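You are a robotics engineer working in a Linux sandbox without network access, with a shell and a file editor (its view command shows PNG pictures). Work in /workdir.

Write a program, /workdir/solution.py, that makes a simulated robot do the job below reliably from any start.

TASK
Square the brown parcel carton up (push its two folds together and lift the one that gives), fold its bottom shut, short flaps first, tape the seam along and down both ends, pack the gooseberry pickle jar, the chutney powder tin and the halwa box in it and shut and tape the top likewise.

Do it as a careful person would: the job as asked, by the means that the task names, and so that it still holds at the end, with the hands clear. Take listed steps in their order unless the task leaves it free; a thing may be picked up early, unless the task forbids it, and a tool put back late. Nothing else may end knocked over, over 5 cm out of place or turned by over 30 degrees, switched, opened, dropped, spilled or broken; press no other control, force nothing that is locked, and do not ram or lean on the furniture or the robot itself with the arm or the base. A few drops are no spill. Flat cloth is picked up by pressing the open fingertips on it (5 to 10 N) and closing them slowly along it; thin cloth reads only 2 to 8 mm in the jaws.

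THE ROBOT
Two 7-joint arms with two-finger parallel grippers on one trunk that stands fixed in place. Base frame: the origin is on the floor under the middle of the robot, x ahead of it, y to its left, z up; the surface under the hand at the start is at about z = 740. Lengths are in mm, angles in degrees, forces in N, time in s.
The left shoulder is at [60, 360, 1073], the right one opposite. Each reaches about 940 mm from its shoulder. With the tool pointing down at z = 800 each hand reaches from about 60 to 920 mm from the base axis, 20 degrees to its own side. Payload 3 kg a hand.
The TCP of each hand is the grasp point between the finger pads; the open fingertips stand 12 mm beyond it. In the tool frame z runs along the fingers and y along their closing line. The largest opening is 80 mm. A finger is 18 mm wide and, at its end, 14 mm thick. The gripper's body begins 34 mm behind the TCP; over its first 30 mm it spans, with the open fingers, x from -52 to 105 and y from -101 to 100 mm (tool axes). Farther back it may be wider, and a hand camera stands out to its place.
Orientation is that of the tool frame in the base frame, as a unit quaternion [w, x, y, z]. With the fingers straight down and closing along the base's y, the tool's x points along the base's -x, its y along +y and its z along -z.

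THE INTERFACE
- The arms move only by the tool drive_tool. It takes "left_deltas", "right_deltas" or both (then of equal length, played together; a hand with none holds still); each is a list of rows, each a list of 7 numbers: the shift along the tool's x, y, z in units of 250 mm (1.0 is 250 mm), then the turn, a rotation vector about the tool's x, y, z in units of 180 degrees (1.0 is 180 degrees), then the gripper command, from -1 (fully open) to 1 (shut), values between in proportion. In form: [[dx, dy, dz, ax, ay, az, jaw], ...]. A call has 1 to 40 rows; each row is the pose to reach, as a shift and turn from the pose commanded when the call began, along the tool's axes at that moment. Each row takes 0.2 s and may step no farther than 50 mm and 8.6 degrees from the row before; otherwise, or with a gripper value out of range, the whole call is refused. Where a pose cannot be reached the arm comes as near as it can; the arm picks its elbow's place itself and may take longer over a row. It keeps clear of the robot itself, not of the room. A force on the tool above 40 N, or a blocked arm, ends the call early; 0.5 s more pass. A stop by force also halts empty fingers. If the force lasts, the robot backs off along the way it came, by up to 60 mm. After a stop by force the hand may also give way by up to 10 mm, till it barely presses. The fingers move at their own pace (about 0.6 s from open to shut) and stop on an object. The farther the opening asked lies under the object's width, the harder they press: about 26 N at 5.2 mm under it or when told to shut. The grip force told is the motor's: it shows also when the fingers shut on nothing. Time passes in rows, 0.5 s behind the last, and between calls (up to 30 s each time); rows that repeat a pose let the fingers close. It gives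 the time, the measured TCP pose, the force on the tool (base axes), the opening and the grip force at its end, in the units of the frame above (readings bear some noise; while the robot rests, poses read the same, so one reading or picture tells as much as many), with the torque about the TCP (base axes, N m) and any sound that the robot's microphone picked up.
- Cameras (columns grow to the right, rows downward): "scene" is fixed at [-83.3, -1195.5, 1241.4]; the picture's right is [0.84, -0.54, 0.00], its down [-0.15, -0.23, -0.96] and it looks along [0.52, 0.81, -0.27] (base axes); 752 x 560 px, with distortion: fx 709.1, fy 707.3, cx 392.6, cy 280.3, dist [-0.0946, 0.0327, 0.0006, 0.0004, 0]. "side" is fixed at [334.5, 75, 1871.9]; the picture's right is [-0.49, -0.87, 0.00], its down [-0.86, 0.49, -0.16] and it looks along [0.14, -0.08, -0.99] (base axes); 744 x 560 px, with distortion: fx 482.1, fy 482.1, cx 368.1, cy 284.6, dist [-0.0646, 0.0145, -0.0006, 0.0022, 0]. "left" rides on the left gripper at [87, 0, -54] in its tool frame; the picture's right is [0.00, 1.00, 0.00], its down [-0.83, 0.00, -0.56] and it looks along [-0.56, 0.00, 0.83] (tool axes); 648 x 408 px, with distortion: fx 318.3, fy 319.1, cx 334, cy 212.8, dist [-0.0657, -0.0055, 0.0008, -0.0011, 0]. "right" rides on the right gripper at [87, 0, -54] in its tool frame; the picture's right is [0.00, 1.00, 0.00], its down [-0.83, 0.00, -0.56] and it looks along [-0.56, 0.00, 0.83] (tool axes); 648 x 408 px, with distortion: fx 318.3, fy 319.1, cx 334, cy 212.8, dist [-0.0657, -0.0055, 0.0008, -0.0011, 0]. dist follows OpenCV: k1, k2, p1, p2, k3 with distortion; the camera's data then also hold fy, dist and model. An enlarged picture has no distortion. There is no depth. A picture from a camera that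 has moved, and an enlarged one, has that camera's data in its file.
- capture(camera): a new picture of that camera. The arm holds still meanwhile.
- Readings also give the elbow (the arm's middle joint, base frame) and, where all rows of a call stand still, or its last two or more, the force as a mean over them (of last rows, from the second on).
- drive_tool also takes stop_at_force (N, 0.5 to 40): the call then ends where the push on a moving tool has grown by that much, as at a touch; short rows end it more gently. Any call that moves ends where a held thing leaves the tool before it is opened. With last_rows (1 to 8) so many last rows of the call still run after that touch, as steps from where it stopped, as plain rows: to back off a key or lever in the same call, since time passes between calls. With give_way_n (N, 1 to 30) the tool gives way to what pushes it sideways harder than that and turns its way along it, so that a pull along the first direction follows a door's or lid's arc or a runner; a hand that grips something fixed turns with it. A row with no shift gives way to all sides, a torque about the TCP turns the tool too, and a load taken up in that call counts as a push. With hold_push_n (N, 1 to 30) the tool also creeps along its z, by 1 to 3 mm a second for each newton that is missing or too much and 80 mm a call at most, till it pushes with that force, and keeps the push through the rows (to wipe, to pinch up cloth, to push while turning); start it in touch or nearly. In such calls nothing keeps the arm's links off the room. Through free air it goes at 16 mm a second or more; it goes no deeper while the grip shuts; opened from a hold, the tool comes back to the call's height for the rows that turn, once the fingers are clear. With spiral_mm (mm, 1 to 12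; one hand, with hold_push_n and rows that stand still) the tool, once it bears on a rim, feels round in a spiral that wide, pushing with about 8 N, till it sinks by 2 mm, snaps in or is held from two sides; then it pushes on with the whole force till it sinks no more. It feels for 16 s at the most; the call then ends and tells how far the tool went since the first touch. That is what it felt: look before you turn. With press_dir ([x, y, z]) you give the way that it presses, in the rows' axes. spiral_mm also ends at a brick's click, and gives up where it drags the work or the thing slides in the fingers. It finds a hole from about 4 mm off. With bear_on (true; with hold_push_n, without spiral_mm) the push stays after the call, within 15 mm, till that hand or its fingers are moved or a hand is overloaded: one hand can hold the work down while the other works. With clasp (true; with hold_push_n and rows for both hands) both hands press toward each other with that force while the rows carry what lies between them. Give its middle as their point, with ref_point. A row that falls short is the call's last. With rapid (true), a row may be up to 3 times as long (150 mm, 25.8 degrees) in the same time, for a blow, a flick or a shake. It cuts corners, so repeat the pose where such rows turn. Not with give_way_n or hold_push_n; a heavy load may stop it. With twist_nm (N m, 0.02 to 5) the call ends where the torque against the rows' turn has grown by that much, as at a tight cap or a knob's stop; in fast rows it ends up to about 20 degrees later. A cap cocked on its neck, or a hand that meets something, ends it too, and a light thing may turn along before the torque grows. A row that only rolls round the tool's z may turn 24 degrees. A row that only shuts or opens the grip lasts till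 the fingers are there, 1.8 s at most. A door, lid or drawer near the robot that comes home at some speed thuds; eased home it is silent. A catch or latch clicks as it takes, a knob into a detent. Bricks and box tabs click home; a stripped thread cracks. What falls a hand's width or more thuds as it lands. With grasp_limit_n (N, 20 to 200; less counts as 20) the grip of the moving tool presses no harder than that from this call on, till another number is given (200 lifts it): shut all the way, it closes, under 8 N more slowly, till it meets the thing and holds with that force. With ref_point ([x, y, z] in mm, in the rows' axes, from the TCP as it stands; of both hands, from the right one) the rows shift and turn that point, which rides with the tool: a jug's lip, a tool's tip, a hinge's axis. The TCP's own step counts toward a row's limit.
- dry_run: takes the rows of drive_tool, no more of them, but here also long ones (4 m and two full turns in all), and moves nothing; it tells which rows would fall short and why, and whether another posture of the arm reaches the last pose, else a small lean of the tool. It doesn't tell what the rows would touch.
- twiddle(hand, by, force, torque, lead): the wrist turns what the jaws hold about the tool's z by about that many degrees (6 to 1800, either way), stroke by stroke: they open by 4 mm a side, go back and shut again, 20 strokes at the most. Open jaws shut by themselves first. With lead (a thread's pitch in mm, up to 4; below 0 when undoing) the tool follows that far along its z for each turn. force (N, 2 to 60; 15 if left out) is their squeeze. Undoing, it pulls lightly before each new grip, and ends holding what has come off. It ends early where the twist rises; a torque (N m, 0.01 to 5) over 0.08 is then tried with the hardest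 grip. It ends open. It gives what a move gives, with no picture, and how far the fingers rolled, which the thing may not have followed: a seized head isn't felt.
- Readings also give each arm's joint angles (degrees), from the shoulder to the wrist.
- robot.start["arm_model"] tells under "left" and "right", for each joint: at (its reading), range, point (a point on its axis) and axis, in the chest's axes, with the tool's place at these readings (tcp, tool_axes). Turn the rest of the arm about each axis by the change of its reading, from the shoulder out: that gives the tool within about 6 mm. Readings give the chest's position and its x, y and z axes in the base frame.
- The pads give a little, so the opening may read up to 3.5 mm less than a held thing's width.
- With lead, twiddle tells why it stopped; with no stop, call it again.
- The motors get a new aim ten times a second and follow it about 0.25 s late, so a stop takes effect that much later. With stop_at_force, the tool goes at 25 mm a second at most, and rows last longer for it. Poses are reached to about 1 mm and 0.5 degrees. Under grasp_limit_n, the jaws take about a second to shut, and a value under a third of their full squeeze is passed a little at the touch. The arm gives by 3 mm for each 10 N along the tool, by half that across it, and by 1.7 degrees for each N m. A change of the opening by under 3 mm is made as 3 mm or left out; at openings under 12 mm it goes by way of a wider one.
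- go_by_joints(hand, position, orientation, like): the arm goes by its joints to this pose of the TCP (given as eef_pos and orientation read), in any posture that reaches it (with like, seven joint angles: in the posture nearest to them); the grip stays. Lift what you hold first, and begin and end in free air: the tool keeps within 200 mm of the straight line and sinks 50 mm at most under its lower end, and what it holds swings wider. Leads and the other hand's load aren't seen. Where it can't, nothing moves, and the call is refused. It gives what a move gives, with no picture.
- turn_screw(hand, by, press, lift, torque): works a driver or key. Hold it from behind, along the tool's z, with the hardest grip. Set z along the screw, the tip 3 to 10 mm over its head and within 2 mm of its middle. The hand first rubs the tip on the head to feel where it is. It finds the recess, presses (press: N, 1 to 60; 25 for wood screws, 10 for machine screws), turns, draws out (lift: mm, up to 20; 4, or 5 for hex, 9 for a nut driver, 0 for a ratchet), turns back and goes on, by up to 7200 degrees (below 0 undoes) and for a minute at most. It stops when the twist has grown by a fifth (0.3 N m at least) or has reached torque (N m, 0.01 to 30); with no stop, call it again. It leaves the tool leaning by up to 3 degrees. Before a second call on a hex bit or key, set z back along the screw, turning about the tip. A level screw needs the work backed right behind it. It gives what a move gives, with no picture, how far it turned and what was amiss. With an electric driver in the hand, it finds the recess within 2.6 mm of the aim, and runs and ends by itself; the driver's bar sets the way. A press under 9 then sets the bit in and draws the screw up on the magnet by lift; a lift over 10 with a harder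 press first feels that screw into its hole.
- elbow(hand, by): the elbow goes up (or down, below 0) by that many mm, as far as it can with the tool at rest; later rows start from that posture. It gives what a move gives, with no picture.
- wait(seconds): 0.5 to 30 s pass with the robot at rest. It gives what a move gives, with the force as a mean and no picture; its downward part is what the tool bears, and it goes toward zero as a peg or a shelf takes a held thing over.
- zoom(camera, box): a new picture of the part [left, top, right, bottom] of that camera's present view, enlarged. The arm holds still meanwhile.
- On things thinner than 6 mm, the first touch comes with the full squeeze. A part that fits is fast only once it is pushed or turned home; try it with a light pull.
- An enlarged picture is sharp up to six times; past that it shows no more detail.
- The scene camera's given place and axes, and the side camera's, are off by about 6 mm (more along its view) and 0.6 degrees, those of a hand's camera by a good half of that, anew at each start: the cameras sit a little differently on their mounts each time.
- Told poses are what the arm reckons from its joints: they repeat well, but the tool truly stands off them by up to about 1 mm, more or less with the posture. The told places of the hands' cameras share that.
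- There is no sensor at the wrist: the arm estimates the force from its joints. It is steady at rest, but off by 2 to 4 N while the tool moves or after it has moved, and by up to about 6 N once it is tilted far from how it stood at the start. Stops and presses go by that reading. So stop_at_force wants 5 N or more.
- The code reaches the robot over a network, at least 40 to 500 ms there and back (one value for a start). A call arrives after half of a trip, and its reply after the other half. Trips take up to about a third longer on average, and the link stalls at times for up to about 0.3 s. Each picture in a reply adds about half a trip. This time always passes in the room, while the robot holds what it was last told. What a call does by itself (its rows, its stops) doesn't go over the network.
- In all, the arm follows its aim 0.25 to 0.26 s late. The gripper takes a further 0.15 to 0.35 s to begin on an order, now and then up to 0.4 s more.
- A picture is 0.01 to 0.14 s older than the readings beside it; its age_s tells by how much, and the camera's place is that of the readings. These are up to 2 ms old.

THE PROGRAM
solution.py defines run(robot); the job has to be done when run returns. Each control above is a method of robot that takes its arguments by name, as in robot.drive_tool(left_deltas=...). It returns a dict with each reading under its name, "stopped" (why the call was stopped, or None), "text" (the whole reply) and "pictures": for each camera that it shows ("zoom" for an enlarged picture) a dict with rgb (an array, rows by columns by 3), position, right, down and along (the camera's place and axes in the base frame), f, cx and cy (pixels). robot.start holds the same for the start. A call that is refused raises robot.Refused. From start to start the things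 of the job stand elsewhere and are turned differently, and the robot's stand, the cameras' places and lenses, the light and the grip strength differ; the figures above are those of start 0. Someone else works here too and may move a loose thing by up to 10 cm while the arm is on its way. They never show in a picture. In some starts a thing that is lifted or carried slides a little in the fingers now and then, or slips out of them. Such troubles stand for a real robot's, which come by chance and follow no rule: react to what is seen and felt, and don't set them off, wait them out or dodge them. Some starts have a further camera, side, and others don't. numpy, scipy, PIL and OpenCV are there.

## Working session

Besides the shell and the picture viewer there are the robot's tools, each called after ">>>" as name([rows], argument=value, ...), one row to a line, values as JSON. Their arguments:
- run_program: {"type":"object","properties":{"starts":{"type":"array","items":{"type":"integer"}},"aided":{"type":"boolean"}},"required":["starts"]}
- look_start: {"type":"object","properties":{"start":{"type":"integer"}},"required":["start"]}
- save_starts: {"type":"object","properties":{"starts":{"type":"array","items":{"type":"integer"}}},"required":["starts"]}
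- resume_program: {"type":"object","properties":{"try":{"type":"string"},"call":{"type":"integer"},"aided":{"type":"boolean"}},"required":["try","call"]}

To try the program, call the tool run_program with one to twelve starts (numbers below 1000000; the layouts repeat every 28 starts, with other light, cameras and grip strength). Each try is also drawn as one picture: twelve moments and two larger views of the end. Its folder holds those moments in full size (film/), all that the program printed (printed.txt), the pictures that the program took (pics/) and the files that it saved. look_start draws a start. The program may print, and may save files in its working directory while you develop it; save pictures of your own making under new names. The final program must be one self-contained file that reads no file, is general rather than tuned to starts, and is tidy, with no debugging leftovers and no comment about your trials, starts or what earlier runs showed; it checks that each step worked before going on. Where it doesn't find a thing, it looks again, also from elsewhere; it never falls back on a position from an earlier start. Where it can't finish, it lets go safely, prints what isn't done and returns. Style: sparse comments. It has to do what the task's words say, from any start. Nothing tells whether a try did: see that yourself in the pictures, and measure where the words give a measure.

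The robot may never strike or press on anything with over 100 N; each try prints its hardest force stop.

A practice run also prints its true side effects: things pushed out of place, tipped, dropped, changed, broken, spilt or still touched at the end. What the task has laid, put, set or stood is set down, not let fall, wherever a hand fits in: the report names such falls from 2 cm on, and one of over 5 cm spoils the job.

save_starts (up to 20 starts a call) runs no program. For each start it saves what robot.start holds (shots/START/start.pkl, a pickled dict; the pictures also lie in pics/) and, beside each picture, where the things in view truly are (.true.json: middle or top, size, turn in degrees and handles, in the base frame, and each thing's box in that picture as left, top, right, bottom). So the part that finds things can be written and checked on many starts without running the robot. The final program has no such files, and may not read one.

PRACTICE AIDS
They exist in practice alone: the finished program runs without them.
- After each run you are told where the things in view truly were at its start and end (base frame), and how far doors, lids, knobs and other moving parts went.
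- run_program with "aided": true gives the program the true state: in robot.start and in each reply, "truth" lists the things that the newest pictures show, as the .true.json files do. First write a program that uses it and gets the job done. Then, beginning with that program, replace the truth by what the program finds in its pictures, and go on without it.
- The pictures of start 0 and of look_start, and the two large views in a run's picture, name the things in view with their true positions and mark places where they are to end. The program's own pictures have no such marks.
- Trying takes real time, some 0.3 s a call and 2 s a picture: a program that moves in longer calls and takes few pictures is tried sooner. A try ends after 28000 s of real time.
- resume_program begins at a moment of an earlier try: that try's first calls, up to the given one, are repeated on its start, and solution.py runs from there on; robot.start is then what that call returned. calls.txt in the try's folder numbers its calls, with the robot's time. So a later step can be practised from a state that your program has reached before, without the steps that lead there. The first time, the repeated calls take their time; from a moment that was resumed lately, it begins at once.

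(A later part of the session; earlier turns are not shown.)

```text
truly, at the end (base frame, mm): brown parcel carton middle [547.0, -183.0, 792.0], turned -125.0 degrees; gooseberry pickle jar middle [440.0, -183.0, 781.0], turned -67.0 degrees; brown parcel carton inside top [488.0, -142.0, 748.0], turned -125.0 degrees; chutney powder tin middle [530.0, -97.0, 782.0], turned -47.0 degrees; halwa box middle [485.0, -144.0, 777.0], turned -63.0 degrees; brown parcel carton right top flap middle [447.0, -198.0, 839.0], turned to 89.8 degrees (shut 90.0, open 0.0); brown parcel carton left top flap middle [526.0, -91.0, 839.0], turned to 89.8 degrees (shut 90.0, open 0.0); brown parcel carton left wall middle [545.0, -61.0, 792.0], turned to 87.2 degrees (shut 90.0, open 0.0); brown parcel carton right wall middle [428.0, -228.0, 792.0], turned to 87.2 degrees (shut 90.0, open 0.0); brown parcel carton back top flap middle [455.0, -126.0, 843.0], turned to 90.1 degrees (shut 90.0, open 0.0); brown parcel carton front top flap middle [518.0, -162.0, 843.0], turned to 90.2 degrees (shut 90.0, open 0.0); brown parcel carton left bottom flap middle [526.0, -91.0, 745.0], turned to 89.7 degrees (shut 90.0, open 0.0); food board middle [508.0, 151.0, 744.0], turned -62.0 degrees; brown parcel carton back wall middle [426.0, -106.0, 792.0], turned to 92.8 degrees (shut 90.0, open 0.0); brown parcel carton back bottom flap middle [455.0, -126.0, 742.0], turned to 90.0 degrees (shut 90.0, open 0.0); brown parcel carton front bottom flap middle [518.0, -162.0, 742.0], turned to 90.0 degrees (shut 90.0, open 0.0)
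truly, parts that move: brown parcel carton left bottom flap turns from 90 (shut) to 0 (open) degrees: 0 at the start, 0 to 105.2 on the way, 89.7 at the end; brown parcel carton front bottom flap turns from 90 (shut) to 0 (open) degrees: 0 at the start, -2.4 to 90 on the way, 90 at the end; brown parcel carton back bottom flap turns from 90 (shut) to 0 (open) degrees: 0 at the start, -5.3 to 90 on the way, 90 at the end; brown parcel carton left wall turns from 90 (shut) to 0 (open) degrees: 2 at the start, 2 to 87.6 on the way, 87.2 at the end; brown parcel carton back wall turns from 90 (shut) to 0 (open) degrees: 178 at the start, 92.4 to 178 on the way, 92.8 at the end; brown parcel carton left top flap turns from 90 (shut) to 0 (open) degrees: 0 at the start, 0 to 94 on the way, 89.8 at the end; brown parcel carton front top flap turns from 90 (shut) to 0 (open) degrees: 0 at the start, -70.3 to 90.3 on the way, 90.2 at the end; brown parcel carton back top flap turns from 90 (shut) to 0 (open) degrees: 0 at the start, -76.5 to 90.3 on the way, 90.1 at the end

start 60: the program ran to its end; ended at 712 s after 299 calls; force stops 0; side effects: none; picture: runs/097_start60/film.png
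truly, at the start (base frame, mm): brown parcel carton middle [631.0, -101.0, 742.0], turned -73.0 degrees; gooseberry pickle jar middle [487.0, 149.0, 782.0], turned -36.0 degrees; brown parcel carton inside top [589.0, -113.0, 813.0], turned -73.0 degrees; chutney powder tin middle [540.0, 222.0, 783.0], turned -36.0 degrees; halwa box middle [593.0, 295.0, 778.0], turned -36.0 degrees; brown parcel carton back bottom flap middle [589.0, -259.0, 751.0], turned to 0.0 degrees (shut 90.0, open 0.0); brown parcel carton right bottom flap middle [601.0, -287.0, 744.0], turned to -0.0 degrees (shut 90.0, open 0.0); brown parcel carton back wall middle [671.0, -235.0, 751.0], turned to 178.0 degrees (shut 90.0, open 0.0); brown parcel carton front bottom flap middle [549.0, -125.0, 742.0], turned to 0.0 degrees (shut 90.0, open 0.0); brown parcel carton right wall middle [680.0, -264.0, 744.0], turned to 2.0 degrees (shut 90.0, open 0.0); brown parcel carton left bottom flap middle [544.0, -95.0, 748.0], turned to 0.0 degrees (shut 90.0, open 0.0); blue tape gun middle [594.0, -433.0, 769.0], turned 13.0 degrees; food board middle [540.0, 222.0, 744.0], turned -36.0 degrees; brown parcel carton left wall middle [623.0, -72.0, 748.0], turned to 2.0 degrees (shut 90.0, open 0.0); brown parcel carton back top flap middle [754.0, -210.0, 751.0], turned to 0.0 degrees (shut 90.0, open 0.0); brown parcel carton right top flap middle [759.0, -240.0, 744.0], turned to -0.0 degrees (shut 90.0, open 0.0)
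truly, at the end (base frame, mm): brown parcel carton middle [582.0, -159.0, 792.0], turned -129.0 degrees; gooseberry pickle jar middle [477.0, -157.0, 781.0], turned -46.0 degrees; brown parcel carton inside top [527.0, -114.0, 748.0], turned -129.0 degrees; chutney powder tin middle [570.0, -75.0, 782.0], turned 135.0 degrees; halwa box middle [523.0, -119.0, 777.0], turned -68.0 degrees; brown parcel carton left top flap middle [568.0, -66.0, 839.0], turned to 90.0 degrees (shut 90.0, open 0.0); brown parcel carton right top flap middle [482.0, -167.0, 839.0], turned to 90.0 degrees (shut 90.0, open 0.0); brown parcel carton left wall middle [589.0, -38.0, 792.0], turned to 87.2 degrees (shut 90.0, open 0.0); brown parcel carton right wall middle [460.0, -195.0, 792.0], turned to 87.2 degrees (shut 90.0, open 0.0); brown parcel carton front top flap middle [555.0, -137.0, 843.0], turned to 90.3 degrees (shut 90.0, open 0.0); brown parcel carton back top flap middle [495.0, -96.0, 843.0], turned to 90.2 degrees (shut 90.0, open 0.0); brown parcel carton left bottom flap middle [568.0, -66.0, 745.0], turned to 89.7 degrees (shut 90.0, open 0.0); brown parcel carton back wall middle [467.0, -74.0, 792.0], turned to 92.8 degrees (shut 90.0, open 0.0); food board middle [540.0, 222.0, 744.0], turned -36.0 degrees; brown parcel carton front bottom flap middle [555.0, -137.0, 742.0], turned to 90.0 degrees (shut 90.0, open 0.0); brown parcel carton back bottom flap middle [495.0, -96.0, 742.0], turned to 90.0 degrees (shut 90.0, open 0.0)
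truly, parts that move: brown parcel carton back bottom flap turns from 90 (shut) to 0 (open) degrees: 0 at the start, -1.9 to 90 on the way, 90 at the end; brown parcel carton right bottom flap turns from 90 (shut) to 0 (open) degrees: -0 at the start, -0 to 105.5 on the way, 89.7 at the end; brown parcel carton back wall turns from 90 (shut) to 0 (open) degrees: 178 at the start, 91.4 to 178 on the way, 92.8 at the end; brown parcel carton front bottom flap turns from 90 (shut) to 0 (open) degrees: 0 at the start, -1.7 to 90.3 on the way, 90 at the end; brown parcel carton right wall turns from 90 (shut) to 0 (open) degrees: 2 at the start, 2 to 88.6 on the way, 87.2 at the end; brown parcel carton left bottom flap turns from 90 (shut) to 0 (open) degrees: 0 at the start, 0 to 104.8 on the way, 89.7 at the end; brown parcel carton left wall turns from 90 (shut) to 0 (open) degrees: 2 at the start, 2 to 88.6 on the way, 87.2 at the end; brown parcel carton back top flap turns from 90 (shut) to 0 (open) degrees: 0 at the start, -75.1 to 90.2 on the way, 90.2 at the end

start 61: the program ran to its end; ended at 790 s after 308 calls; force stops 1, the hardest at 40 N; side effects: none; picture: runs/097_start61/film.png
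truly, at the start (base frame, mm): brown parcel carton middle [623.0, -68.0, 742.0], turned -93.0 degrees; gooseberry pickle jar middle [569.0, 321.0, 782.0], turned -165.0 degrees; brown parcel carton inside top [579.0, -66.0, 813.0], turned -93.0 degrees; chutney powder tin middle [592.0, 234.0, 783.0], turned -165.0 degrees; halwa box middle [615.0, 147.0, 778.0], turned -165.0 degrees; food board middle [592.0, 234.0, 744.0], turned -165.0 degrees; brown parcel carton back top flap middle [702.0, -212.0, 751.0], turned to 0.0 degrees (shut 90.0, open 0.0); brown parcel carton back wall middle [616.0, -208.0, 751.0], turned to 178.0 degrees (shut 90.0, open 0.0); brown parcel carton front top flap middle [709.0, -73.0, 742.0], turned to 0.0 degrees (shut 90.0, open 0.0); brown parcel carton back bottom flap middle [529.0, -203.0, 751.0], turned to 0.0 degrees (shut 90.0, open 0.0); brown parcel carton left top flap middle [707.0, -42.0, 748.0], turned to 0.0 degrees (shut 90.0, open 0.0); brown parcel carton left wall middle [625.0, -38.0, 748.0], turned to 2.0 degrees (shut 90.0, open 0.0); brown parcel carton right bottom flap middle [532.0, -233.0, 744.0], turned to -0.0 degrees (shut 90.0, open 0.0); blue tape gun middle [581.0, -390.0, 769.0], turned 9.0 degrees; brown parcel carton front bottom flap middle [537.0, -63.0, 742.0], turned to 0.0 degrees (shut 90.0, open 0.0); brown parcel carton left bottom flap middle [542.0, -34.0, 748.0], turned to 0.0 degrees (shut 90.0, open 0.0)
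truly, at the end (base frame, mm): brown parcel carton middle [645.0, -157.0, 792.0], turned -134.0 degrees; gooseberry pickle jar middle [540.0, -147.0, 781.0], turned -159.0 degrees; brown parcel carton inside top [593.0, -107.0, 748.0], turned -134.0 degrees; chutney powder tin middle [643.0, -71.0, 782.0], turned -75.0 degrees; halwa box middle [592.0, -109.0, 777.0], turned 107.0 degrees; brown parcel carton right top flap middle [544.0, -156.0, 839.0], turned to 89.8 degrees (shut 90.0, open 0.0); brown parcel carton left top flap middle [638.0, -63.0, 839.0], turned to 89.8 degrees (shut 90.0, open 0.0); brown parcel carton right wall middle [520.0, -183.0, 792.0], turned to 87.2 degrees (shut 90.0, open 0.0); brown parcel carton left wall middle [661.0, -36.0, 792.0], turned to 87.2 degrees (shut 90.0, open 0.0); brown parcel carton back top flap middle [562.0, -87.0, 843.0], turned to 90.1 degrees (shut 90.0, open 0.0); brown parcel carton front top flap middle [619.0, -132.0, 843.0], turned to 90.1 degrees (shut 90.0, open 0.0); yellow school t-shirt middle [929.0, 20.0, 775.0], its own corners (two of the hem, then the upper outer ends) [[848.0, 25.0, 742.0], [924.0, 43.0, 741.0], [945.0, -78.0, 741.0], [868.0, 93.0, 743.0]], the middle of its top edge [1021.0, -33.0, 742.0], 17% lying open; brown parcel carton left bottom flap middle [638.0, -63.0, 745.0], turned to 89.7 degrees (shut 90.0, open 0.0); brown parcel carton back wall middle [537.0, -62.0, 792.0], turned to 92.8 degrees (shut 90.0, open 0.0); blue tape gun middle [579.0, -392.0, 769.0], turned 9.0 degrees; brown parcel carton back bottom flap middle [562.0, -87.0, 742.0], turned to 90.0 degrees (shut 90.0, open 0.0)
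truly, parts that move: brown parcel carton back top flap turns from 90 (shut) to 0 (open) degrees: 0 at the start, -71.9 to 90.1 on the way, 90.1 at the end; brown parcel carton back wall turns from 90 (shut) to 0 (open) degrees: 178 at the start, 92.4 to 178 on the way, 92.8 at the end; brown parcel carton front top flap turns from 90 (shut) to 0 (open) degrees: 0 at the start, -71.7 to 90.1 on the way, 90.1 at the end; brown parcel carton back bottom flap turns from 90 (shut) to 0 (open) degrees: 0 at the start, -4.5 to 90.3 on the way, 90 at the end; brown parcel carton left top flap turns from 90 (shut) to 0 (open) degrees: 0 at the start, -0.2 to 107.3 on the way, 89.8 at the end; brown parcel carton left wall turns from 90 (shut) to 0 (open) degrees: 2 at the start, 2 to 87.6 on the way, 87.2 at the end; brown parcel carton right bottom flap turns from 90 (shut) to 0 (open) degrees: -0 at the start, -0 to 104.9 on the way, 89.7 at the end; brown parcel carton front bottom flap turns from 90 (shut) to 0 (open) degrees: 0 at the start, -2.3 to 90.3 on the way, 90 at the end

start 62: the program ran to its end; ended at 1050 s after 415 calls; force stops 4, the hardest at 58 N; side effects: none; picture: runs/097_start62/film.png
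truly, at the start (base frame, mm): brown parcel carton middle [477.0, -138.0, 742.0], turned -96.0 degrees; gooseberry pickle jar middle [562.0, 189.0, 782.0], turned 139.0 degrees; brown parcel carton inside top [433.0, -133.0, 813.0], turned -96.0 degrees; chutney powder tin middle [503.0, 121.0, 783.0], turned 139.0 degrees; halwa box middle [444.0, 52.0, 778.0], turned 139.0 degrees; food board middle [503.0, 121.0, 744.0], turned 139.0 degrees; brown parcel carton back top flap middle [549.0, -286.0, 751.0], turned to 0.0 degrees (shut 90.0, open 0.0); brown parcel carton right top flap middle [542.0, -316.0, 744.0], turned to -0.0 degrees (shut 90.0, open 0.0); brown parcel carton back wall middle [463.0, -277.0, 751.0], turned to 178.0 degrees (shut 90.0, open 0.0); brown parcel carton right wall middle [460.0, -307.0, 744.0], turned to 2.0 degrees (shut 90.0, open 0.0); brown parcel carton front top flap middle [563.0, -147.0, 742.0], turned to 0.0 degrees (shut 90.0, open 0.0); brown parcel carton left top flap middle [562.0, -116.0, 748.0], turned to 0.0 degrees (shut 90.0, open 0.0); brown parcel carton back bottom flap middle [377.0, -268.0, 751.0], turned to 0.0 degrees (shut 90.0, open 0.0); blue tape gun middle [494.0, -535.0, 769.0], turned 19.0 degrees; brown parcel carton right bottom flap middle [378.0, -299.0, 744.0], turned to -0.0 degrees (shut 90.0, open 0.0); brown parcel carton left wall middle [480.0, -108.0, 748.0], turned to 2.0 degrees (shut 90.0, open 0.0)
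truly, at the end (base frame, mm): brown parcel carton middle [559.0, -205.0, 792.0], turned -123.0 degrees; brown parcel carton inside top [499.0, -166.0, 748.0], turned -123.0 degrees; halwa box middle [500.0, -166.0, 777.0], turned 119.0 degrees; brown parcel carton right top flap middle [460.0, -223.0, 839.0], turned to 90.0 degrees (shut 90.0, open 0.0); brown parcel carton left top flap middle [534.0, -114.0, 839.0], turned to 90.0 degrees (shut 90.0, open 0.0); brown parcel carton right wall middle [442.0, -254.0, 792.0], turned to 87.2 degrees (shut 90.0, open 0.0); brown parcel carton left wall middle [552.0, -83.0, 792.0], turned to 87.2 degrees (shut 90.0, open 0.0); brown parcel carton back top flap middle [465.0, -151.0, 843.0], turned to 90.3 degrees (shut 90.0, open 0.0); brown parcel carton front top flap middle [529.0, -185.0, 843.0], turned to 90.3 degrees (shut 90.0, open 0.0); brown parcel carton left bottom flap middle [534.0, -114.0, 745.0], turned to 89.7 degrees (shut 90.0, open 0.0); brown parcel carton back wall middle [435.0, -132.0, 792.0], turned to 92.8 degrees (shut 90.0, open 0.0); food board middle [503.0, 121.0, 744.0], turned 139.0 degrees; blue tape gun middle [494.0, -537.0, 769.0], turned 18.0 degrees; yellow school t-shirt middle [829.0, -80.0, 775.0], its own corners (two of the hem, then the upper outer ends) [[748.0, -75.0, 742.0], [824.0, -57.0, 741.0], [845.0, -178.0, 741.0], [768.0, -7.0, 743.0]], the middle of its top edge [921.0, -133.0, 742.0], 17% lying open; brown parcel carton back bottom flap middle [465.0, -151.0, 742.0], turned to 90.0 degrees (shut 90.0, open 0.0); brown parcel carton front bottom flap middle [529.0, -185.0, 742.0], turned to 90.0 degrees (shut 90.0, open 0.0)
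truly, parts that move: brown parcel carton back top flap turns from 90 (shut) to 0 (open) degrees: 0 at the start, -75.3 to 90.3 on the way, 90.3 at the end; brown parcel carton right top flap turns from 90 (shut) to 0 (open) degrees: -0 at the start, -0.4 to 108.5 on the way, 90 at the end; brown parcel carton back wall turns from 90 (shut) to 0 (open) degrees: 178 at the start, 92.7 to 178 on the way, 92.8 at the end; brown parcel carton right wall turns from 90 (shut) to 0 (open) degrees: 2 at the start, 2 to 87.3 on the way, 87.2 at the end; brown parcel carton front top flap turns from 90 (shut) to 0 (open) degrees: 0 at the start, -70.6 to 90.3 on the way, 90.3 at the end; brown parcel carton left top flap turns from 90 (shut) to 0 (open) degrees: 0 at the start, -1.3 to 107.2 on the way, 90 at the end; brown parcel carton back bottom flap turns from 90 (shut) to 0 (open) degrees: 0 at the start, -1.5 to 90.3 on the way, 90 at the end; brown parcel carton right bottom flap turns from 90 (shut) to 0 (open) degrees: -0 at the start, -0.1 to 105.6 on the way, 89.7 at the end

start 63: the program ran to its end; ended at 688 s after 271 calls; force stops 0; side effects: none; picture: runs/097_start63/film.png
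truly, at the start (base frame, mm): brown parcel carton middle [638.0, -57.0, 742.0], turned -89.0 degrees; gooseberry pickle jar middle [736.0, 161.0, 782.0], turned 73.0 degrees; brown parcel carton inside top [593.0, -57.0, 813.0], turned -89.0 degrees; chutney powder tin middle [650.0, 187.0, 783.0], turned 73.0 degrees; halwa box middle [563.0, 213.0, 778.0], turned 73.0 degrees; brown parcel carton back bottom flap middle [553.0, -198.0, 751.0], turned to 0.0 degrees (shut 90.0, open 0.0); brown parcel carton back wall middle [640.0, -197.0, 751.0], turned to 178.0 degrees (shut 90.0, open 0.0); brown parcel carton right bottom flap middle [558.0, -228.0, 744.0], turned to -0.0 degrees (shut 90.0, open 0.0); brown parcel carton front bottom flap middle [551.0, -58.0, 742.0], turned to 0.0 degrees (shut 90.0, open 0.0); brown parcel carton right wall middle [640.0, -227.0, 744.0], turned to 2.0 degrees (shut 90.0, open 0.0); brown parcel carton left bottom flap middle [555.0, -28.0, 748.0], turned to 0.0 degrees (shut 90.0, open 0.0); brown parcel carton left wall middle [637.0, -27.0, 748.0], turned to 2.0 degrees (shut 90.0, open 0.0); brown parcel carton back top flap middle [726.0, -195.0, 751.0], turned to 0.0 degrees (shut 90.0, open 0.0); brown parcel carton right top flap middle [722.0, -226.0, 744.0], turned to -0.0 degrees (shut 90.0, open 0.0); brown parcel carton front top flap middle [724.0, -56.0, 742.0], turned to 0.0 degrees (shut 90.0, open 0.0); brown parcel carton left top flap middle [720.0, -25.0, 748.0], turned to 0.0 degrees (shut 90.0, open 0.0)
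truly, at the end (base frame, mm): brown parcel carton middle [575.0, -153.0, 792.0], turned -124.0 degrees; gooseberry pickle jar middle [470.0, -163.0, 781.0], turned 69.0 degrees; brown parcel carton inside top [516.0, -113.0, 748.0], turned -124.0 degrees; chutney powder tin middle [557.0, -71.0, 782.0], turned -111.0 degrees; halwa box middle [513.0, -115.0, 777.0], turned 118.0 degrees; brown parcel carton left top flap middle [552.0, -62.0, 839.0], turned to 89.7 degrees (shut 90.0, open 0.0); brown parcel carton right top flap middle [476.0, -170.0, 839.0], turned to 89.7 degrees (shut 90.0, open 0.0); brown parcel carton left wall middle [570.0, -31.0, 792.0], turned to 87.2 degrees (shut 90.0, open 0.0); brown parcel carton right wall middle [457.0, -200.0, 792.0], turned to 87.2 degrees (shut 90.0, open 0.0); brown parcel carton front top flap middle [546.0, -133.0, 843.0], turned to 90.1 degrees (shut 90.0, open 0.0); brown parcel carton back top flap middle [482.0, -98.0, 843.0], turned to 90.1 degrees (shut 90.0, open 0.0); food board middle [649.0, 187.0, 744.0], turned 73.0 degrees; brown parcel carton left bottom flap middle [552.0, -62.0, 745.0], turned to 89.7 degrees (shut 90.0, open 0.0); brown parcel carton back wall middle [452.0, -79.0, 792.0], turned to 92.8 degrees (shut 90.0, open 0.0); brown parcel carton front bottom flap middle [546.0, -133.0, 742.0], turned to 90.0 degrees (shut 90.0, open 0.0); brown parcel carton back bottom flap middle [482.0, -98.0, 742.0], turned to 90.0 degrees (shut 90.0, open 0.0)
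truly, parts that move: brown parcel carton back bottom flap turns from 90 (shut) to 0 (open) degrees: 0 at the start, -2 to 90 on the way, 90 at the end; brown parcel carton back wall turns from 90 (shut) to 0 (open) degrees: 178 at the start, 91.2 to 178 on the way, 92.8 at the end; brown parcel carton right bottom flap turns from 90 (shut) to 0 (open) degrees: -0 at the start, -0 to 105.3 on the way, 89.7 at the end; brown parcel carton front bottom flap turns from 90 (shut) to 0 (open) degrees: 0 at the start, -2.1 to 90 on the way, 90 at the end; brown parcel carton right wall turns from 90 (shut) to 0 (open) degrees: 2 at the start, 2 to 88.8 on the way, 87.2 at the end; brown parcel carton left bottom flap turns from 90 (shut) to 0 (open) degrees: 0 at the start, 0 to 105.4 on the way, 89.7 at the end; brown parcel carton left wall turns from 90 (shut) to 0 (open) degrees: 2 at the start, 2 to 88.8 on the way, 87.2 at the end; brown parcel carton back top flap turns from 90 (shut) to 0 (open) degrees: 0 at the start, -74.2 to 90.1 on the way, 90.1 at the end

start 68: the program ran to its end; ended at 1048 s after 493 calls; force stops 0; side effects: parcel right is still touched; picture: runs/097_start68/film.png
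truly, at the start (base frame, mm): brown parcel carton middle [528.0, -242.0, 742.0], turned -122.0 degrees; gooseberry pickle jar middle [618.0, -25.0, 782.0], turned 38.0 degrees; brown parcel carton inside top [490.0, -219.0, 813.0], turned -122.0 degrees; chutney powder tin middle [563.0, 47.0, 783.0], turned 38.0 degrees; halwa box middle [508.0, 118.0, 778.0], turned 38.0 degrees; brown parcel carton back wall middle [454.0, -361.0, 751.0], turned to 178.0 degrees (shut 90.0, open 0.0); brown parcel carton back top flap middle [528.0, -407.0, 751.0], turned to 0.0 degrees (shut 90.0, open 0.0); brown parcel carton right top flap middle [509.0, -430.0, 744.0], turned to -0.0 degrees (shut 90.0, open 0.0); brown parcel carton right wall middle [438.0, -387.0, 744.0], turned to 2.0 degrees (shut 90.0, open 0.0); food board middle [563.0, 47.0, 744.0], turned 38.0 degrees; brown parcel carton back bottom flap middle [381.0, -316.0, 751.0], turned to 0.0 degrees (shut 90.0, open 0.0); brown parcel carton right bottom flap middle [368.0, -344.0, 744.0], turned to -0.0 degrees (shut 90.0, open 0.0); blue tape gun middle [513.0, -588.0, 769.0], turned 9.0 degrees; brown parcel carton front top flap middle [601.0, -287.0, 742.0], turned to 0.0 degrees (shut 90.0, open 0.0); brown parcel carton left top flap middle [614.0, -260.0, 748.0], turned to 0.0 degrees (shut 90.0, open 0.0); brown parcel carton left wall middle [543.0, -216.0, 748.0], turned to 2.0 degrees (shut 90.0, open 0.0)
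truly, at the end (base frame, mm): brown parcel carton middle [264.0, -335.0, 778.0], turned 177.0 degrees; gooseberry pickle jar middle [216.0, -217.0, 721.0], turned 31.0 degrees; brown parcel carton inside top [296.0, -263.0, 747.0], turned 177.0 degrees; chutney powder tin middle [250.0, -304.0, 759.0], turned -86.0 degrees; brown parcel carton left top flap middle [291.0, -267.0, 911.0], turned to -10.2 degrees (shut 90.0, open 0.0); brown parcel carton left wall middle [340.0, -267.0, 845.0], turned to 87.5 degrees (shut 90.0, open 0.0); brown parcel carton front top flap middle [231.0, -299.0, 817.0], turned to 89.8 degrees (shut 90.0, open 0.0); brown parcel carton left bottom flap middle [344.0, -267.0, 787.0], turned to 89.7 degrees (shut 90.0, open 0.0); brown parcel carton back top flap middle [229.0, -227.0, 815.0], turned to 89.9 degrees (shut 90.0, open 0.0); brown parcel carton front bottom flap middle [298.0, -299.0, 741.0], turned to 90.0 degrees (shut 90.0, open 0.0)
truly, parts that move: brown parcel carton back wall turns from 90 (shut) to 0 (open) degrees: 178 at the start, 92.3 to 178 on the way, 92.5 at the end; brown parcel carton back top flap turns from 90 (shut) to 0 (open) degrees: 0 at the start, -74.1 to 90.3 on the way, 89.9 at the end; brown parcel carton right top flap turns from 90 (shut) to 0 (open) degrees: -0 at the start, -0 to 107.5 on the way, 89.7 at the end; brown parcel carton right wall turns from 90 (shut) to 0 (open) degrees: 2 at the start, 2 to 87.7 on the way, 87.5 at the end; brown parcel carton back bottom flap turns from 90 (shut) to 0 (open) degrees: 0 at the start, -1.8 to 90.1 on the way, 90 at the end; brown parcel carton right bottom flap turns from 90 (shut) to 0 (open) degrees: -0 at the start, -0 to 105.9 on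 the way, 89.7 at the end; brown parcel carton front top flap turns from 90 (shut) to 0 (open) degrees: 0 at the start, -73.6 to 90.3 on the way, 89.8 at the end; brown parcel carton left top flap turns from 90 (shut) to 0 (open) degrees: 0 at the start, -87.3 to 7.6 on the way, -10.2 at the end
solution.py:1735: RuntimeWarning: Mean of empty slice.
  R=Rotation.align_vectors(Q-Q.mean(0),P-P.mean(0))[0].as_matrix()
  ret = ret.dtype.type(ret / rcount)

start 69: the program ran to its end; ended at 685 s after 296 calls; force stops 0; side effects: none; picture: runs/097_start69/film.png
truly, at the start (base frame, mm): brown parcel carton middle [657.0, -117.0, 742.0], turned -63.0 degrees; gooseberry pickle jar middle [521.0, 119.0, 782.0], turned -59.0 degrees; brown parcel carton inside top [617.0, -137.0, 813.0], turned -63.0 degrees; chutney powder tin middle [598.0, 165.0, 783.0], turned -59.0 degrees; halwa box middle [675.0, 211.0, 778.0], turned -59.0 degrees; food board middle [598.0, 165.0, 744.0], turned -59.0 degrees; brown parcel carton front bottom flap middle [580.0, -156.0, 742.0], turned to 0.0 degrees (shut 90.0, open 0.0); brown parcel carton left bottom flap middle [570.0, -127.0, 748.0], turned to 0.0 degrees (shut 90.0, open 0.0); brown parcel carton back bottom flap middle [643.0, -281.0, 751.0], turned to 0.0 degrees (shut 90.0, open 0.0); brown parcel carton right bottom flap middle [660.0, -306.0, 744.0], turned to -0.0 degrees (shut 90.0, open 0.0); brown parcel carton left wall middle [643.0, -90.0, 748.0], turned to 2.0 degrees (shut 90.0, open 0.0); brown parcel carton back wall middle [720.0, -242.0, 751.0], turned to 178.0 degrees (shut 90.0, open 0.0); brown parcel carton left top flap middle [717.0, -53.0, 748.0], turned to 0.0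 degrees (shut 90.0, open 0.0); brown parcel carton front top flap middle [734.0, -79.0, 742.0], turned to 0.0 degrees (shut 90.0, open 0.0); brown parcel carton back top flap middle [797.0, -204.0, 751.0], turned to 0.0 degrees (shut 90.0, open 0.0); blue tape gun middle [655.0, -458.0, 769.0], turned 7.0 degrees
truly, at the end (base frame, mm): brown parcel carton middle [624.0, -197.0, 792.0], turned -133.0 degrees; gooseberry pickle jar middle [521.0, -186.0, 781.0], turned -51.0 degrees; brown parcel carton inside top [572.0, -149.0, 748.0], turned -133.0 degrees; chutney powder tin middle [622.0, -111.0, 782.0], turned 48.0 degrees; halwa box middle [570.0, -153.0, 777.0], turned -71.0 degrees; brown parcel carton right top flap middle [523.0, -198.0, 839.0], turned to 89.9 degrees (shut 90.0, open 0.0); brown parcel carton left top flap middle [615.0, -104.0, 839.0], turned to 89.9 degrees (shut 90.0, open 0.0); brown parcel carton right wall middle [500.0, -226.0, 792.0], turned to 87.2 degrees (shut 90.0, open 0.0); brown parcel carton left wall middle [638.0, -76.0, 792.0], turned to 87.2 degrees (shut 90.0, open 0.0); brown parcel carton back top flap middle [541.0, -129.0, 843.0], turned to 90.2 degrees (shut 90.0, open 0.0); brown parcel carton front top flap middle [598.0, -173.0, 843.0], turned to 90.2 degrees (shut 90.0, open 0.0); brown parcel carton left bottom flap middle [615.0, -104.0, 745.0], turned to 89.7 degrees (shut 90.0, open 0.0); brown parcel carton back wall middle [514.0, -104.0, 792.0], turned to 92.8 degrees (shut 90.0, open 0.0); food board middle [598.0, 165.0, 744.0], turned -59.0 degrees; brown parcel carton back bottom flap middle [541.0, -129.0, 742.0], turned to 90.0 degrees (shut 90.0, open 0.0); brown parcel carton front bottom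 flap middle [598.0, -173.0, 742.0], turned to 90.0 degrees (shut 90.0, open 0.0)
truly, parts that move: brown parcel carton front bottom flap turns from 90 (shut) to 0 (open) degrees: 0 at the start, -2 to 90.3 on the way, 90 at the end; brown parcel carton left bottom flap turns from 90 (shut) to 0 (open) degrees: 0 at the start, 0 to 104.8 on the way, 89.7 at the end; brown parcel carton back bottom flap turns from 90 (shut) to 0 (open) degrees: 0 at the start, -2.3 to 90.3 on the way, 90 at the end; brown parcel carton right bottom flap turns from 90 (shut) to 0 (open) degrees: -0 at the start, -0 to 105.3 on the way, 89.7 at the end; brown parcel carton left wall turns from 90 (shut) to 0 (open) degrees: 2 at the start, 2 to 87.7 on the way, 87.2 at the end; brown parcel carton back wall turns from 90 (shut) to 0 (open) degrees: 178 at the start, 92.3 to 178 on the way, 92.8 at the end; brown parcel carton left top flap turns from 90 (shut) to 0 (open) degrees: 0 at the start, -0.6 to 107.4 on the way, 89.9 at the end; brown parcel carton front top flap turns from 90 (shut) to 0 (open) degrees: 0 at the start, -70.1 to 90.3 on the way, 90.2 at the end

start 77: the program ran to its end; ended at 1119 s after 504 calls; force stops 0; side effects: none; picture: runs/097_start77/film.png
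truly, at the start (base frame, mm): brown parcel carton middle [490.0, -10.0, 742.0], turned -90.0 degrees; gooseberry pickle jar middle [606.0, 249.0, 782.0], turned 59.0 degrees; brown parcel carton inside top [445.0, -10.0, 813.0], turned -90.0 degrees; chutney powder tin middle [529.0, 295.0, 783.0], turned 59.0 degrees; halwa box middle [452.0, 341.0, 778.0], turned 59.0 degrees; food board middle [529.0, 295.0, 744.0], turned 59.0 degrees; brown parcel carton back bottom flap middle [404.0, -150.0, 751.0], turned to 0.0 degrees (shut 90.0, open 0.0); brown parcel carton front bottom flap middle [404.0, -10.0, 742.0], turned to 0.0 degrees (shut 90.0, open 0.0); brown parcel carton left bottom flap middle [408.0, 20.0, 748.0], turned to 0.0 degrees (shut 90.0, open 0.0); brown parcel carton back wall middle [490.0, -150.0, 751.0], turned to 178.0 degrees (shut 90.0, open 0.0); brown parcel carton left wall middle [490.0, 20.0, 748.0], turned to 2.0 degrees (shut 90.0, open 0.0); brown parcel carton right bottom flap middle [408.0, -180.0, 744.0], turned to -0.0 degrees (shut 90.0, open 0.0); brown parcel carton left top flap middle [572.0, 20.0, 748.0], turned to 0.0 degrees (shut 90.0, open 0.0); brown parcel carton back top flap middle [576.0, -150.0, 751.0], turned to 0.0 degrees (shut 90.0, open 0.0); brown parcel carton front top flap middle [576.0, -10.0, 742.0], turned to 0.0 degrees (shut 90.0, open 0.0); blue tape gun middle [520.0, -380.0, 769.0], turned 10.0 degrees
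truly, at the end (base frame, mm): brown parcel carton middle [368.0, -136.0, 792.0], turned -179.0 degrees; gooseberry pickle jar middle [306.0, -54.0, 781.0], turned 1.0 degrees; brown parcel carton inside top [367.0, -64.0, 748.0], turned -179.0 degrees; chutney powder tin middle [429.0, -72.0, 782.0], turned -1.0 degrees; halwa box middle [369.0, -61.0, 785.0], turned 3.0 degrees; brown parcel carton left top flap middle [430.0, -65.0, 839.0], turned to 90.0 degrees (shut 90.0, open 0.0); brown parcel carton right top flap middle [297.0, -63.0, 839.0], turned to 90.0 degrees (shut 90.0, open 0.0); brown parcel carton left wall middle [466.0, -63.0, 792.0], turned to 87.2 degrees (shut 90.0, open 0.0); brown parcel carton right wall middle [262.0, -65.0, 792.0], turned to 87.2 degrees (shut 90.0, open 0.0); brown parcel carton front top flap middle [367.0, -100.0, 843.0], turned to 90.3 degrees (shut 90.0, open 0.0); brown parcel carton back top flap middle [360.0, -28.0, 843.0], turned to 90.3 degrees (shut 90.0, open 0.0); brown parcel carton left bottom flap middle [430.0, -65.0, 745.0], turned to 89.7 degrees (shut 90.0, open 0.0); brown parcel carton back wall middle [360.0, 8.0, 792.0], turned to 92.8 degrees (shut 90.0, open 0.0); brown parcel carton front bottom flap middle [367.0, -100.0, 742.0], turned to 90.0 degrees (shut 90.0, open 0.0); brown parcel carton back bottom flap middle [360.0, -28.0, 742.0], turned to 90.0 degrees (shut 90.0, open 0.0); yellow school t-shirt middle [829.0, 70.0, 775.0], its own corners (two of the hem, then the upper outer ends) [[748.0, 75.0, 742.0], [824.0, 93.0, 741.0], [845.0, -28.0, 741.0], [768.0, 143.0, 743.0]], the middle of its top edge [921.0, 17.0, 742.0], 17% lying open
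truly, parts that move: brown parcel carton back bottom flap turns from 90 (shut) to 0 (open) degrees: 0 at the start, -5.2 to 90.1 on the way, 90 at the end; brown parcel carton front bottom flap turns from 90 (shut) to 0 (open) degrees: 0 at the start, -2.6 to 90.1 on the way, 90 at the end; brown parcel carton left bottom flap turns from 90 (shut) to 0 (open) degrees: 0 at the start, 0 to 105.1 on the way, 89.7 at the end; brown parcel carton back wall turns from 90 (shut) to 0 (open) degrees: 178 at the start, 92.2 to 178 on the way, 92.8 at the end; brown parcel carton left wall turns from 90 (shut) to 0 (open) degrees: 2 at the start, 2 to 87.9 on the way, 87.2 at the end; brown parcel carton right bottom flap turns from 90 (shut) to 0 (open) degrees: -0 at the start, -0 to 105 on the way, 89.7 at the end; brown parcel carton left top flap turns from 90 (shut) to 0 (open) degrees: 0 at the start, -0.3 to 91 on the way, 90 at the end; brown parcel carton back top flap turns from 90 (shut) to 0 (open) degrees: 0 at the start, -73.4 to 90.3 on the way, 90.3 at the end

start 81: the program ran to its end; ended at 702 s after 286 calls; force stops 0; side effects: none; picture: runs/097_start81/film.png
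truly, at the start (base frame, mm): brown parcel carton middle [638.0, -186.0, 742.0], turned -87.0 degrees; gooseberry pickle jar middle [827.0, 166.0, 782.0], turned 106.0 degrees; brown parcel carton inside top [593.0, -188.0, 813.0], turned -87.0 degrees; chutney powder tin middle [740.0, 141.0, 783.0], turned 106.0 degrees; halwa box middle [653.0, 117.0, 778.0], turned 106.0 degrees; brown parcel carton back bottom flap middle [558.0, -330.0, 751.0], turned to 0.0 degrees (shut 90.0, open 0.0); brown parcel carton back wall middle [645.0, -326.0, 751.0], turned to 178.0 degrees (shut 90.0, open 0.0); brown parcel carton right bottom flap middle [564.0, -360.0, 744.0], turned to -0.0 degrees (shut 90.0, open 0.0); brown parcel carton right wall middle [646.0, -356.0, 744.0], turned to 2.0 degrees (shut 90.0, open 0.0); brown parcel carton front bottom flap middle [552.0, -190.0, 742.0], turned to 0.0 degrees (shut 90.0, open 0.0); brown parcel carton back top flap middle [731.0, -322.0, 751.0], turned to 0.0 degrees (shut 90.0, open 0.0); brown parcel carton left bottom flap middle [554.0, -160.0, 748.0], turned to 0.0 degrees (shut 90.0, open 0.0); brown parcel carton left wall middle [637.0, -156.0, 748.0], turned to 2.0 degrees (shut 90.0, open 0.0); brown parcel carton front top flap middle [724.0, -182.0, 742.0], turned to 0.0 degrees (shut 90.0, open 0.0); blue tape gun middle [641.0, -523.0, 769.0], turned 6.0 degrees; brown parcel carton left top flap middle [719.0, -152.0, 748.0], turned to 0.0 degrees (shut 90.0, open 0.0)
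truly, at the end (base frame, mm): brown parcel carton middle [628.0, -170.0, 792.0], turned -131.0 degrees; gooseberry pickle jar middle [522.0, -163.0, 781.0], turned 75.0 degrees; brown parcel carton inside top [574.0, -123.0, 748.0], turned -131.0 degrees; chutney powder tin middle [619.0, -83.0, 782.0], turned 174.0 degrees; halwa box middle [570.0, -124.0, 777.0], turned 110.0 degrees; brown parcel carton left top flap middle [617.0, -76.0, 839.0], turned to 89.9 degrees (shut 90.0, open 0.0); brown parcel carton right top flap middle [528.0, -174.0, 839.0], turned to 89.9 degrees (shut 90.0, open 0.0); brown parcel carton left wall middle [639.0, -48.0, 792.0], turned to 87.4 degrees (shut 90.0, open 0.0); brown parcel carton right wall middle [505.0, -201.0, 792.0], turned to 87.4 degrees (shut 90.0, open 0.0); brown parcel carton front top flap middle [601.0, -146.0, 843.0], turned to 90.3 degrees (shut 90.0, open 0.0); brown parcel carton back top flap middle [543.0, -103.0, 843.0], turned to 90.1 degrees (shut 90.0, open 0.0); food board middle [740.0, 141.0, 744.0], turned 106.0 degrees; brown parcel carton left bottom flap middle [617.0, -76.0, 745.0], turned to 89.7 degrees (shut 90.0, open 0.0); brown parcel carton back wall middle [516.0, -80.0, 792.0], turned to 92.6 degrees (shut 90.0, open 0.0); brown parcel carton front bottom flap middle [601.0, -146.0, 742.0], turned to 90.0 degrees (shut 90.0, open 0.0); brown parcel carton back bottom flap middle [543.0, -103.0, 742.0], turned to 90.0 degrees (shut 90.0, open 0.0)
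truly, parts that move: brown parcel carton back bottom flap turns from 90 (shut) to 0 (open) degrees: 0 at the start, -4.5 to 90.1 on the way, 90 at the end; brown parcel carton back wall turns from 90 (shut) to 0 (open) degrees: 178 at the start, 91.3 to 178 on the way, 92.6 at the end; brown parcel carton right bottom flap turns from 90 (shut) to 0 (open) degrees: -0 at the start, -0 to 104.9 on the way, 89.7 at the end; brown parcel carton right wall turns from 90 (shut) to 0 (open) degrees: 2 at the start, 2 to 88.7 on the way, 87.4 at the end; brown parcel carton front bottom flap turns from 90 (shut) to 0 (open) degrees: 0 at the start, -2.3 to 90 on the way, 90 at the end; brown parcel carton back top flap turns from 90 (shut) to 0 (open) degrees: 0 at the start, -71.9 to 90.1 on the way, 90.1 at the end; brown parcel carton left bottom flap turns from 90 (shut) to 0 (open) degrees: 0 at the start, 0 to 105 on the way, 89.7 at the end; brown parcel carton left wall turns from 90 (shut) to 0 (open) degrees: 2 at the start, 2 to 88.7 on the way, 87.4 at the end

start 82: the program ran to its end; ended at 794 s after 304 calls; force stops 0; side effects: none; picture: runs/097_start82/film.png
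truly, at the start (base frame, mm): brown parcel carton middle [690.0, -160.0, 742.0], turned -90.0 degrees; gooseberry pickle jar middle [632.0, 26.0, 782.0], turned -80.0 degrees; brown parcel carton inside top [645.0, -160.0, 813.0], turned -90.0 degrees; chutney powder tin middle [721.0, 41.0, 783.0], turned -81.0 degrees; halwa box middle [810.0, 56.0, 778.0], turned -80.0 degrees; brown parcel carton back bottom flap middle [604.0, -300.0, 751.0], turned to 0.0 degrees (shut 90.0, open 0.0); brown parcel carton right bottom flap middle [608.0, -330.0, 744.0], turned to -0.0 degrees (shut 90.0, open 0.0); brown parcel carton back wall middle [690.0, -300.0, 751.0], turned to 178.0 degrees (shut 90.0, open 0.0); brown parcel carton back top flap middle [776.0, -300.0, 751.0], turned to 0.0 degrees (shut 90.0, open 0.0); blue tape gun middle [720.0, -530.0, 769.0], turned 10.0 degrees; brown parcel carton front bottom flap middle [604.0, -160.0, 742.0], turned to 0.0 degrees (shut 90.0, open 0.0); brown parcel carton left bottom flap middle [608.0, -130.0, 748.0], turned to 0.0 degrees (shut 90.0, open 0.0); food board middle [721.0, 41.0, 744.0], turned -80.0 degrees; brown parcel carton left wall middle [690.0, -130.0, 748.0], turned to 2.0 degrees (shut 90.0, open 0.0); brown parcel carton front top flap middle [776.0, -160.0, 742.0], turned to 0.0 degrees (shut 90.0, open 0.0); brown parcel carton left top flap middle [772.0, -130.0, 748.0], turned to 0.0 degrees (shut 90.0, open 0.0)
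truly, at the end (base frame, mm): brown parcel carton middle [622.0, -204.0, 792.0], turned -132.0 degrees; gooseberry pickle jar middle [518.0, -198.0, 781.0], turned -74.0 degrees; brown parcel carton inside top [569.0, -156.0, 748.0], turned -132.0 degrees; chutney powder tin middle [618.0, -118.0, 782.0], turned -14.0 degrees; halwa box middle [560.0, -159.0, 777.0], turned -71.0 degrees; brown parcel carton right top flap middle [521.0, -207.0, 839.0], turned to 89.9 degrees (shut 90.0, open 0.0); brown parcel carton left top flap middle [612.0, -111.0, 839.0], turned to 89.9 degrees (shut 90.0, open 0.0); brown parcel carton right wall middle [498.0, -234.0, 792.0], turned to 87.2 degrees (shut 90.0, open 0.0); brown parcel carton left wall middle [635.0, -83.0, 792.0], turned to 87.2 degrees (shut 90.0, open 0.0); brown parcel carton back top flap middle [538.0, -137.0, 843.0], turned to 90.2 degrees (shut 90.0, open 0.0); brown parcel carton front top flap middle [595.0, -180.0, 843.0], turned to 90.3 degrees (shut 90.0, open 0.0); food board middle [720.0, 45.0, 744.0], turned -82.0 degrees; brown parcel carton left bottom flap middle [612.0, -111.0, 745.0], turned to 89.7 degrees (shut 90.0, open 0.0); brown parcel carton back wall middle [511.0, -113.0, 792.0], turned to 92.8 degrees (shut 90.0, open 0.0); brown parcel carton back bottom flap middle [538.0, -137.0, 742.0], turned to 90.0 degrees (shut 90.0, open 0.0); brown parcel carton front bottom flap middle [595.0, -180.0, 742.0], turned to 90.0 degrees (shut 90.0, open 0.0)
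truly, parts that move: brown parcel carton back bottom flap turns from 90 (shut) to 0 (open) degrees: 0 at the start, -4.7 to 90.2 on the way, 90 at the end; brown parcel carton right bottom flap turns from 90 (shut) to 0 (open) degrees: -0 at the start, -0 to 105.4 on the way, 89.7 at the end; brown parcel carton back wall turns from 90 (shut) to 0 (open) degrees: 178 at the start, 92.1 to 178 on the way, 92.8 at the end; brown parcel carton back top flap turns from 90 (shut) to 0 (open) degrees: 0 at the start, -71.9 to 90.2 on the way, 90.2 at the end; brown parcel carton front bottom flap turns from 90 (shut) to 0 (open) degrees: 0 at the start, -2.7 to 90 on the way, 90 at the end; brown parcel carton left bottom flap turns from 90 (shut) to 0 (open) degrees: 0 at the start, 0 to 103.8 on the way, 89.7 at the end; brown parcel carton left wall turns from 90 (shut) to 0 (open) degrees: 2 at the start, 2 to 87.9 on the way, 87.2 at the end; brown parcel carton front top flap turns from 90 (shut) to 0 (open) degrees: 0 at the start, -72.1 to 90.3 on the way, 90.3 at the end
```

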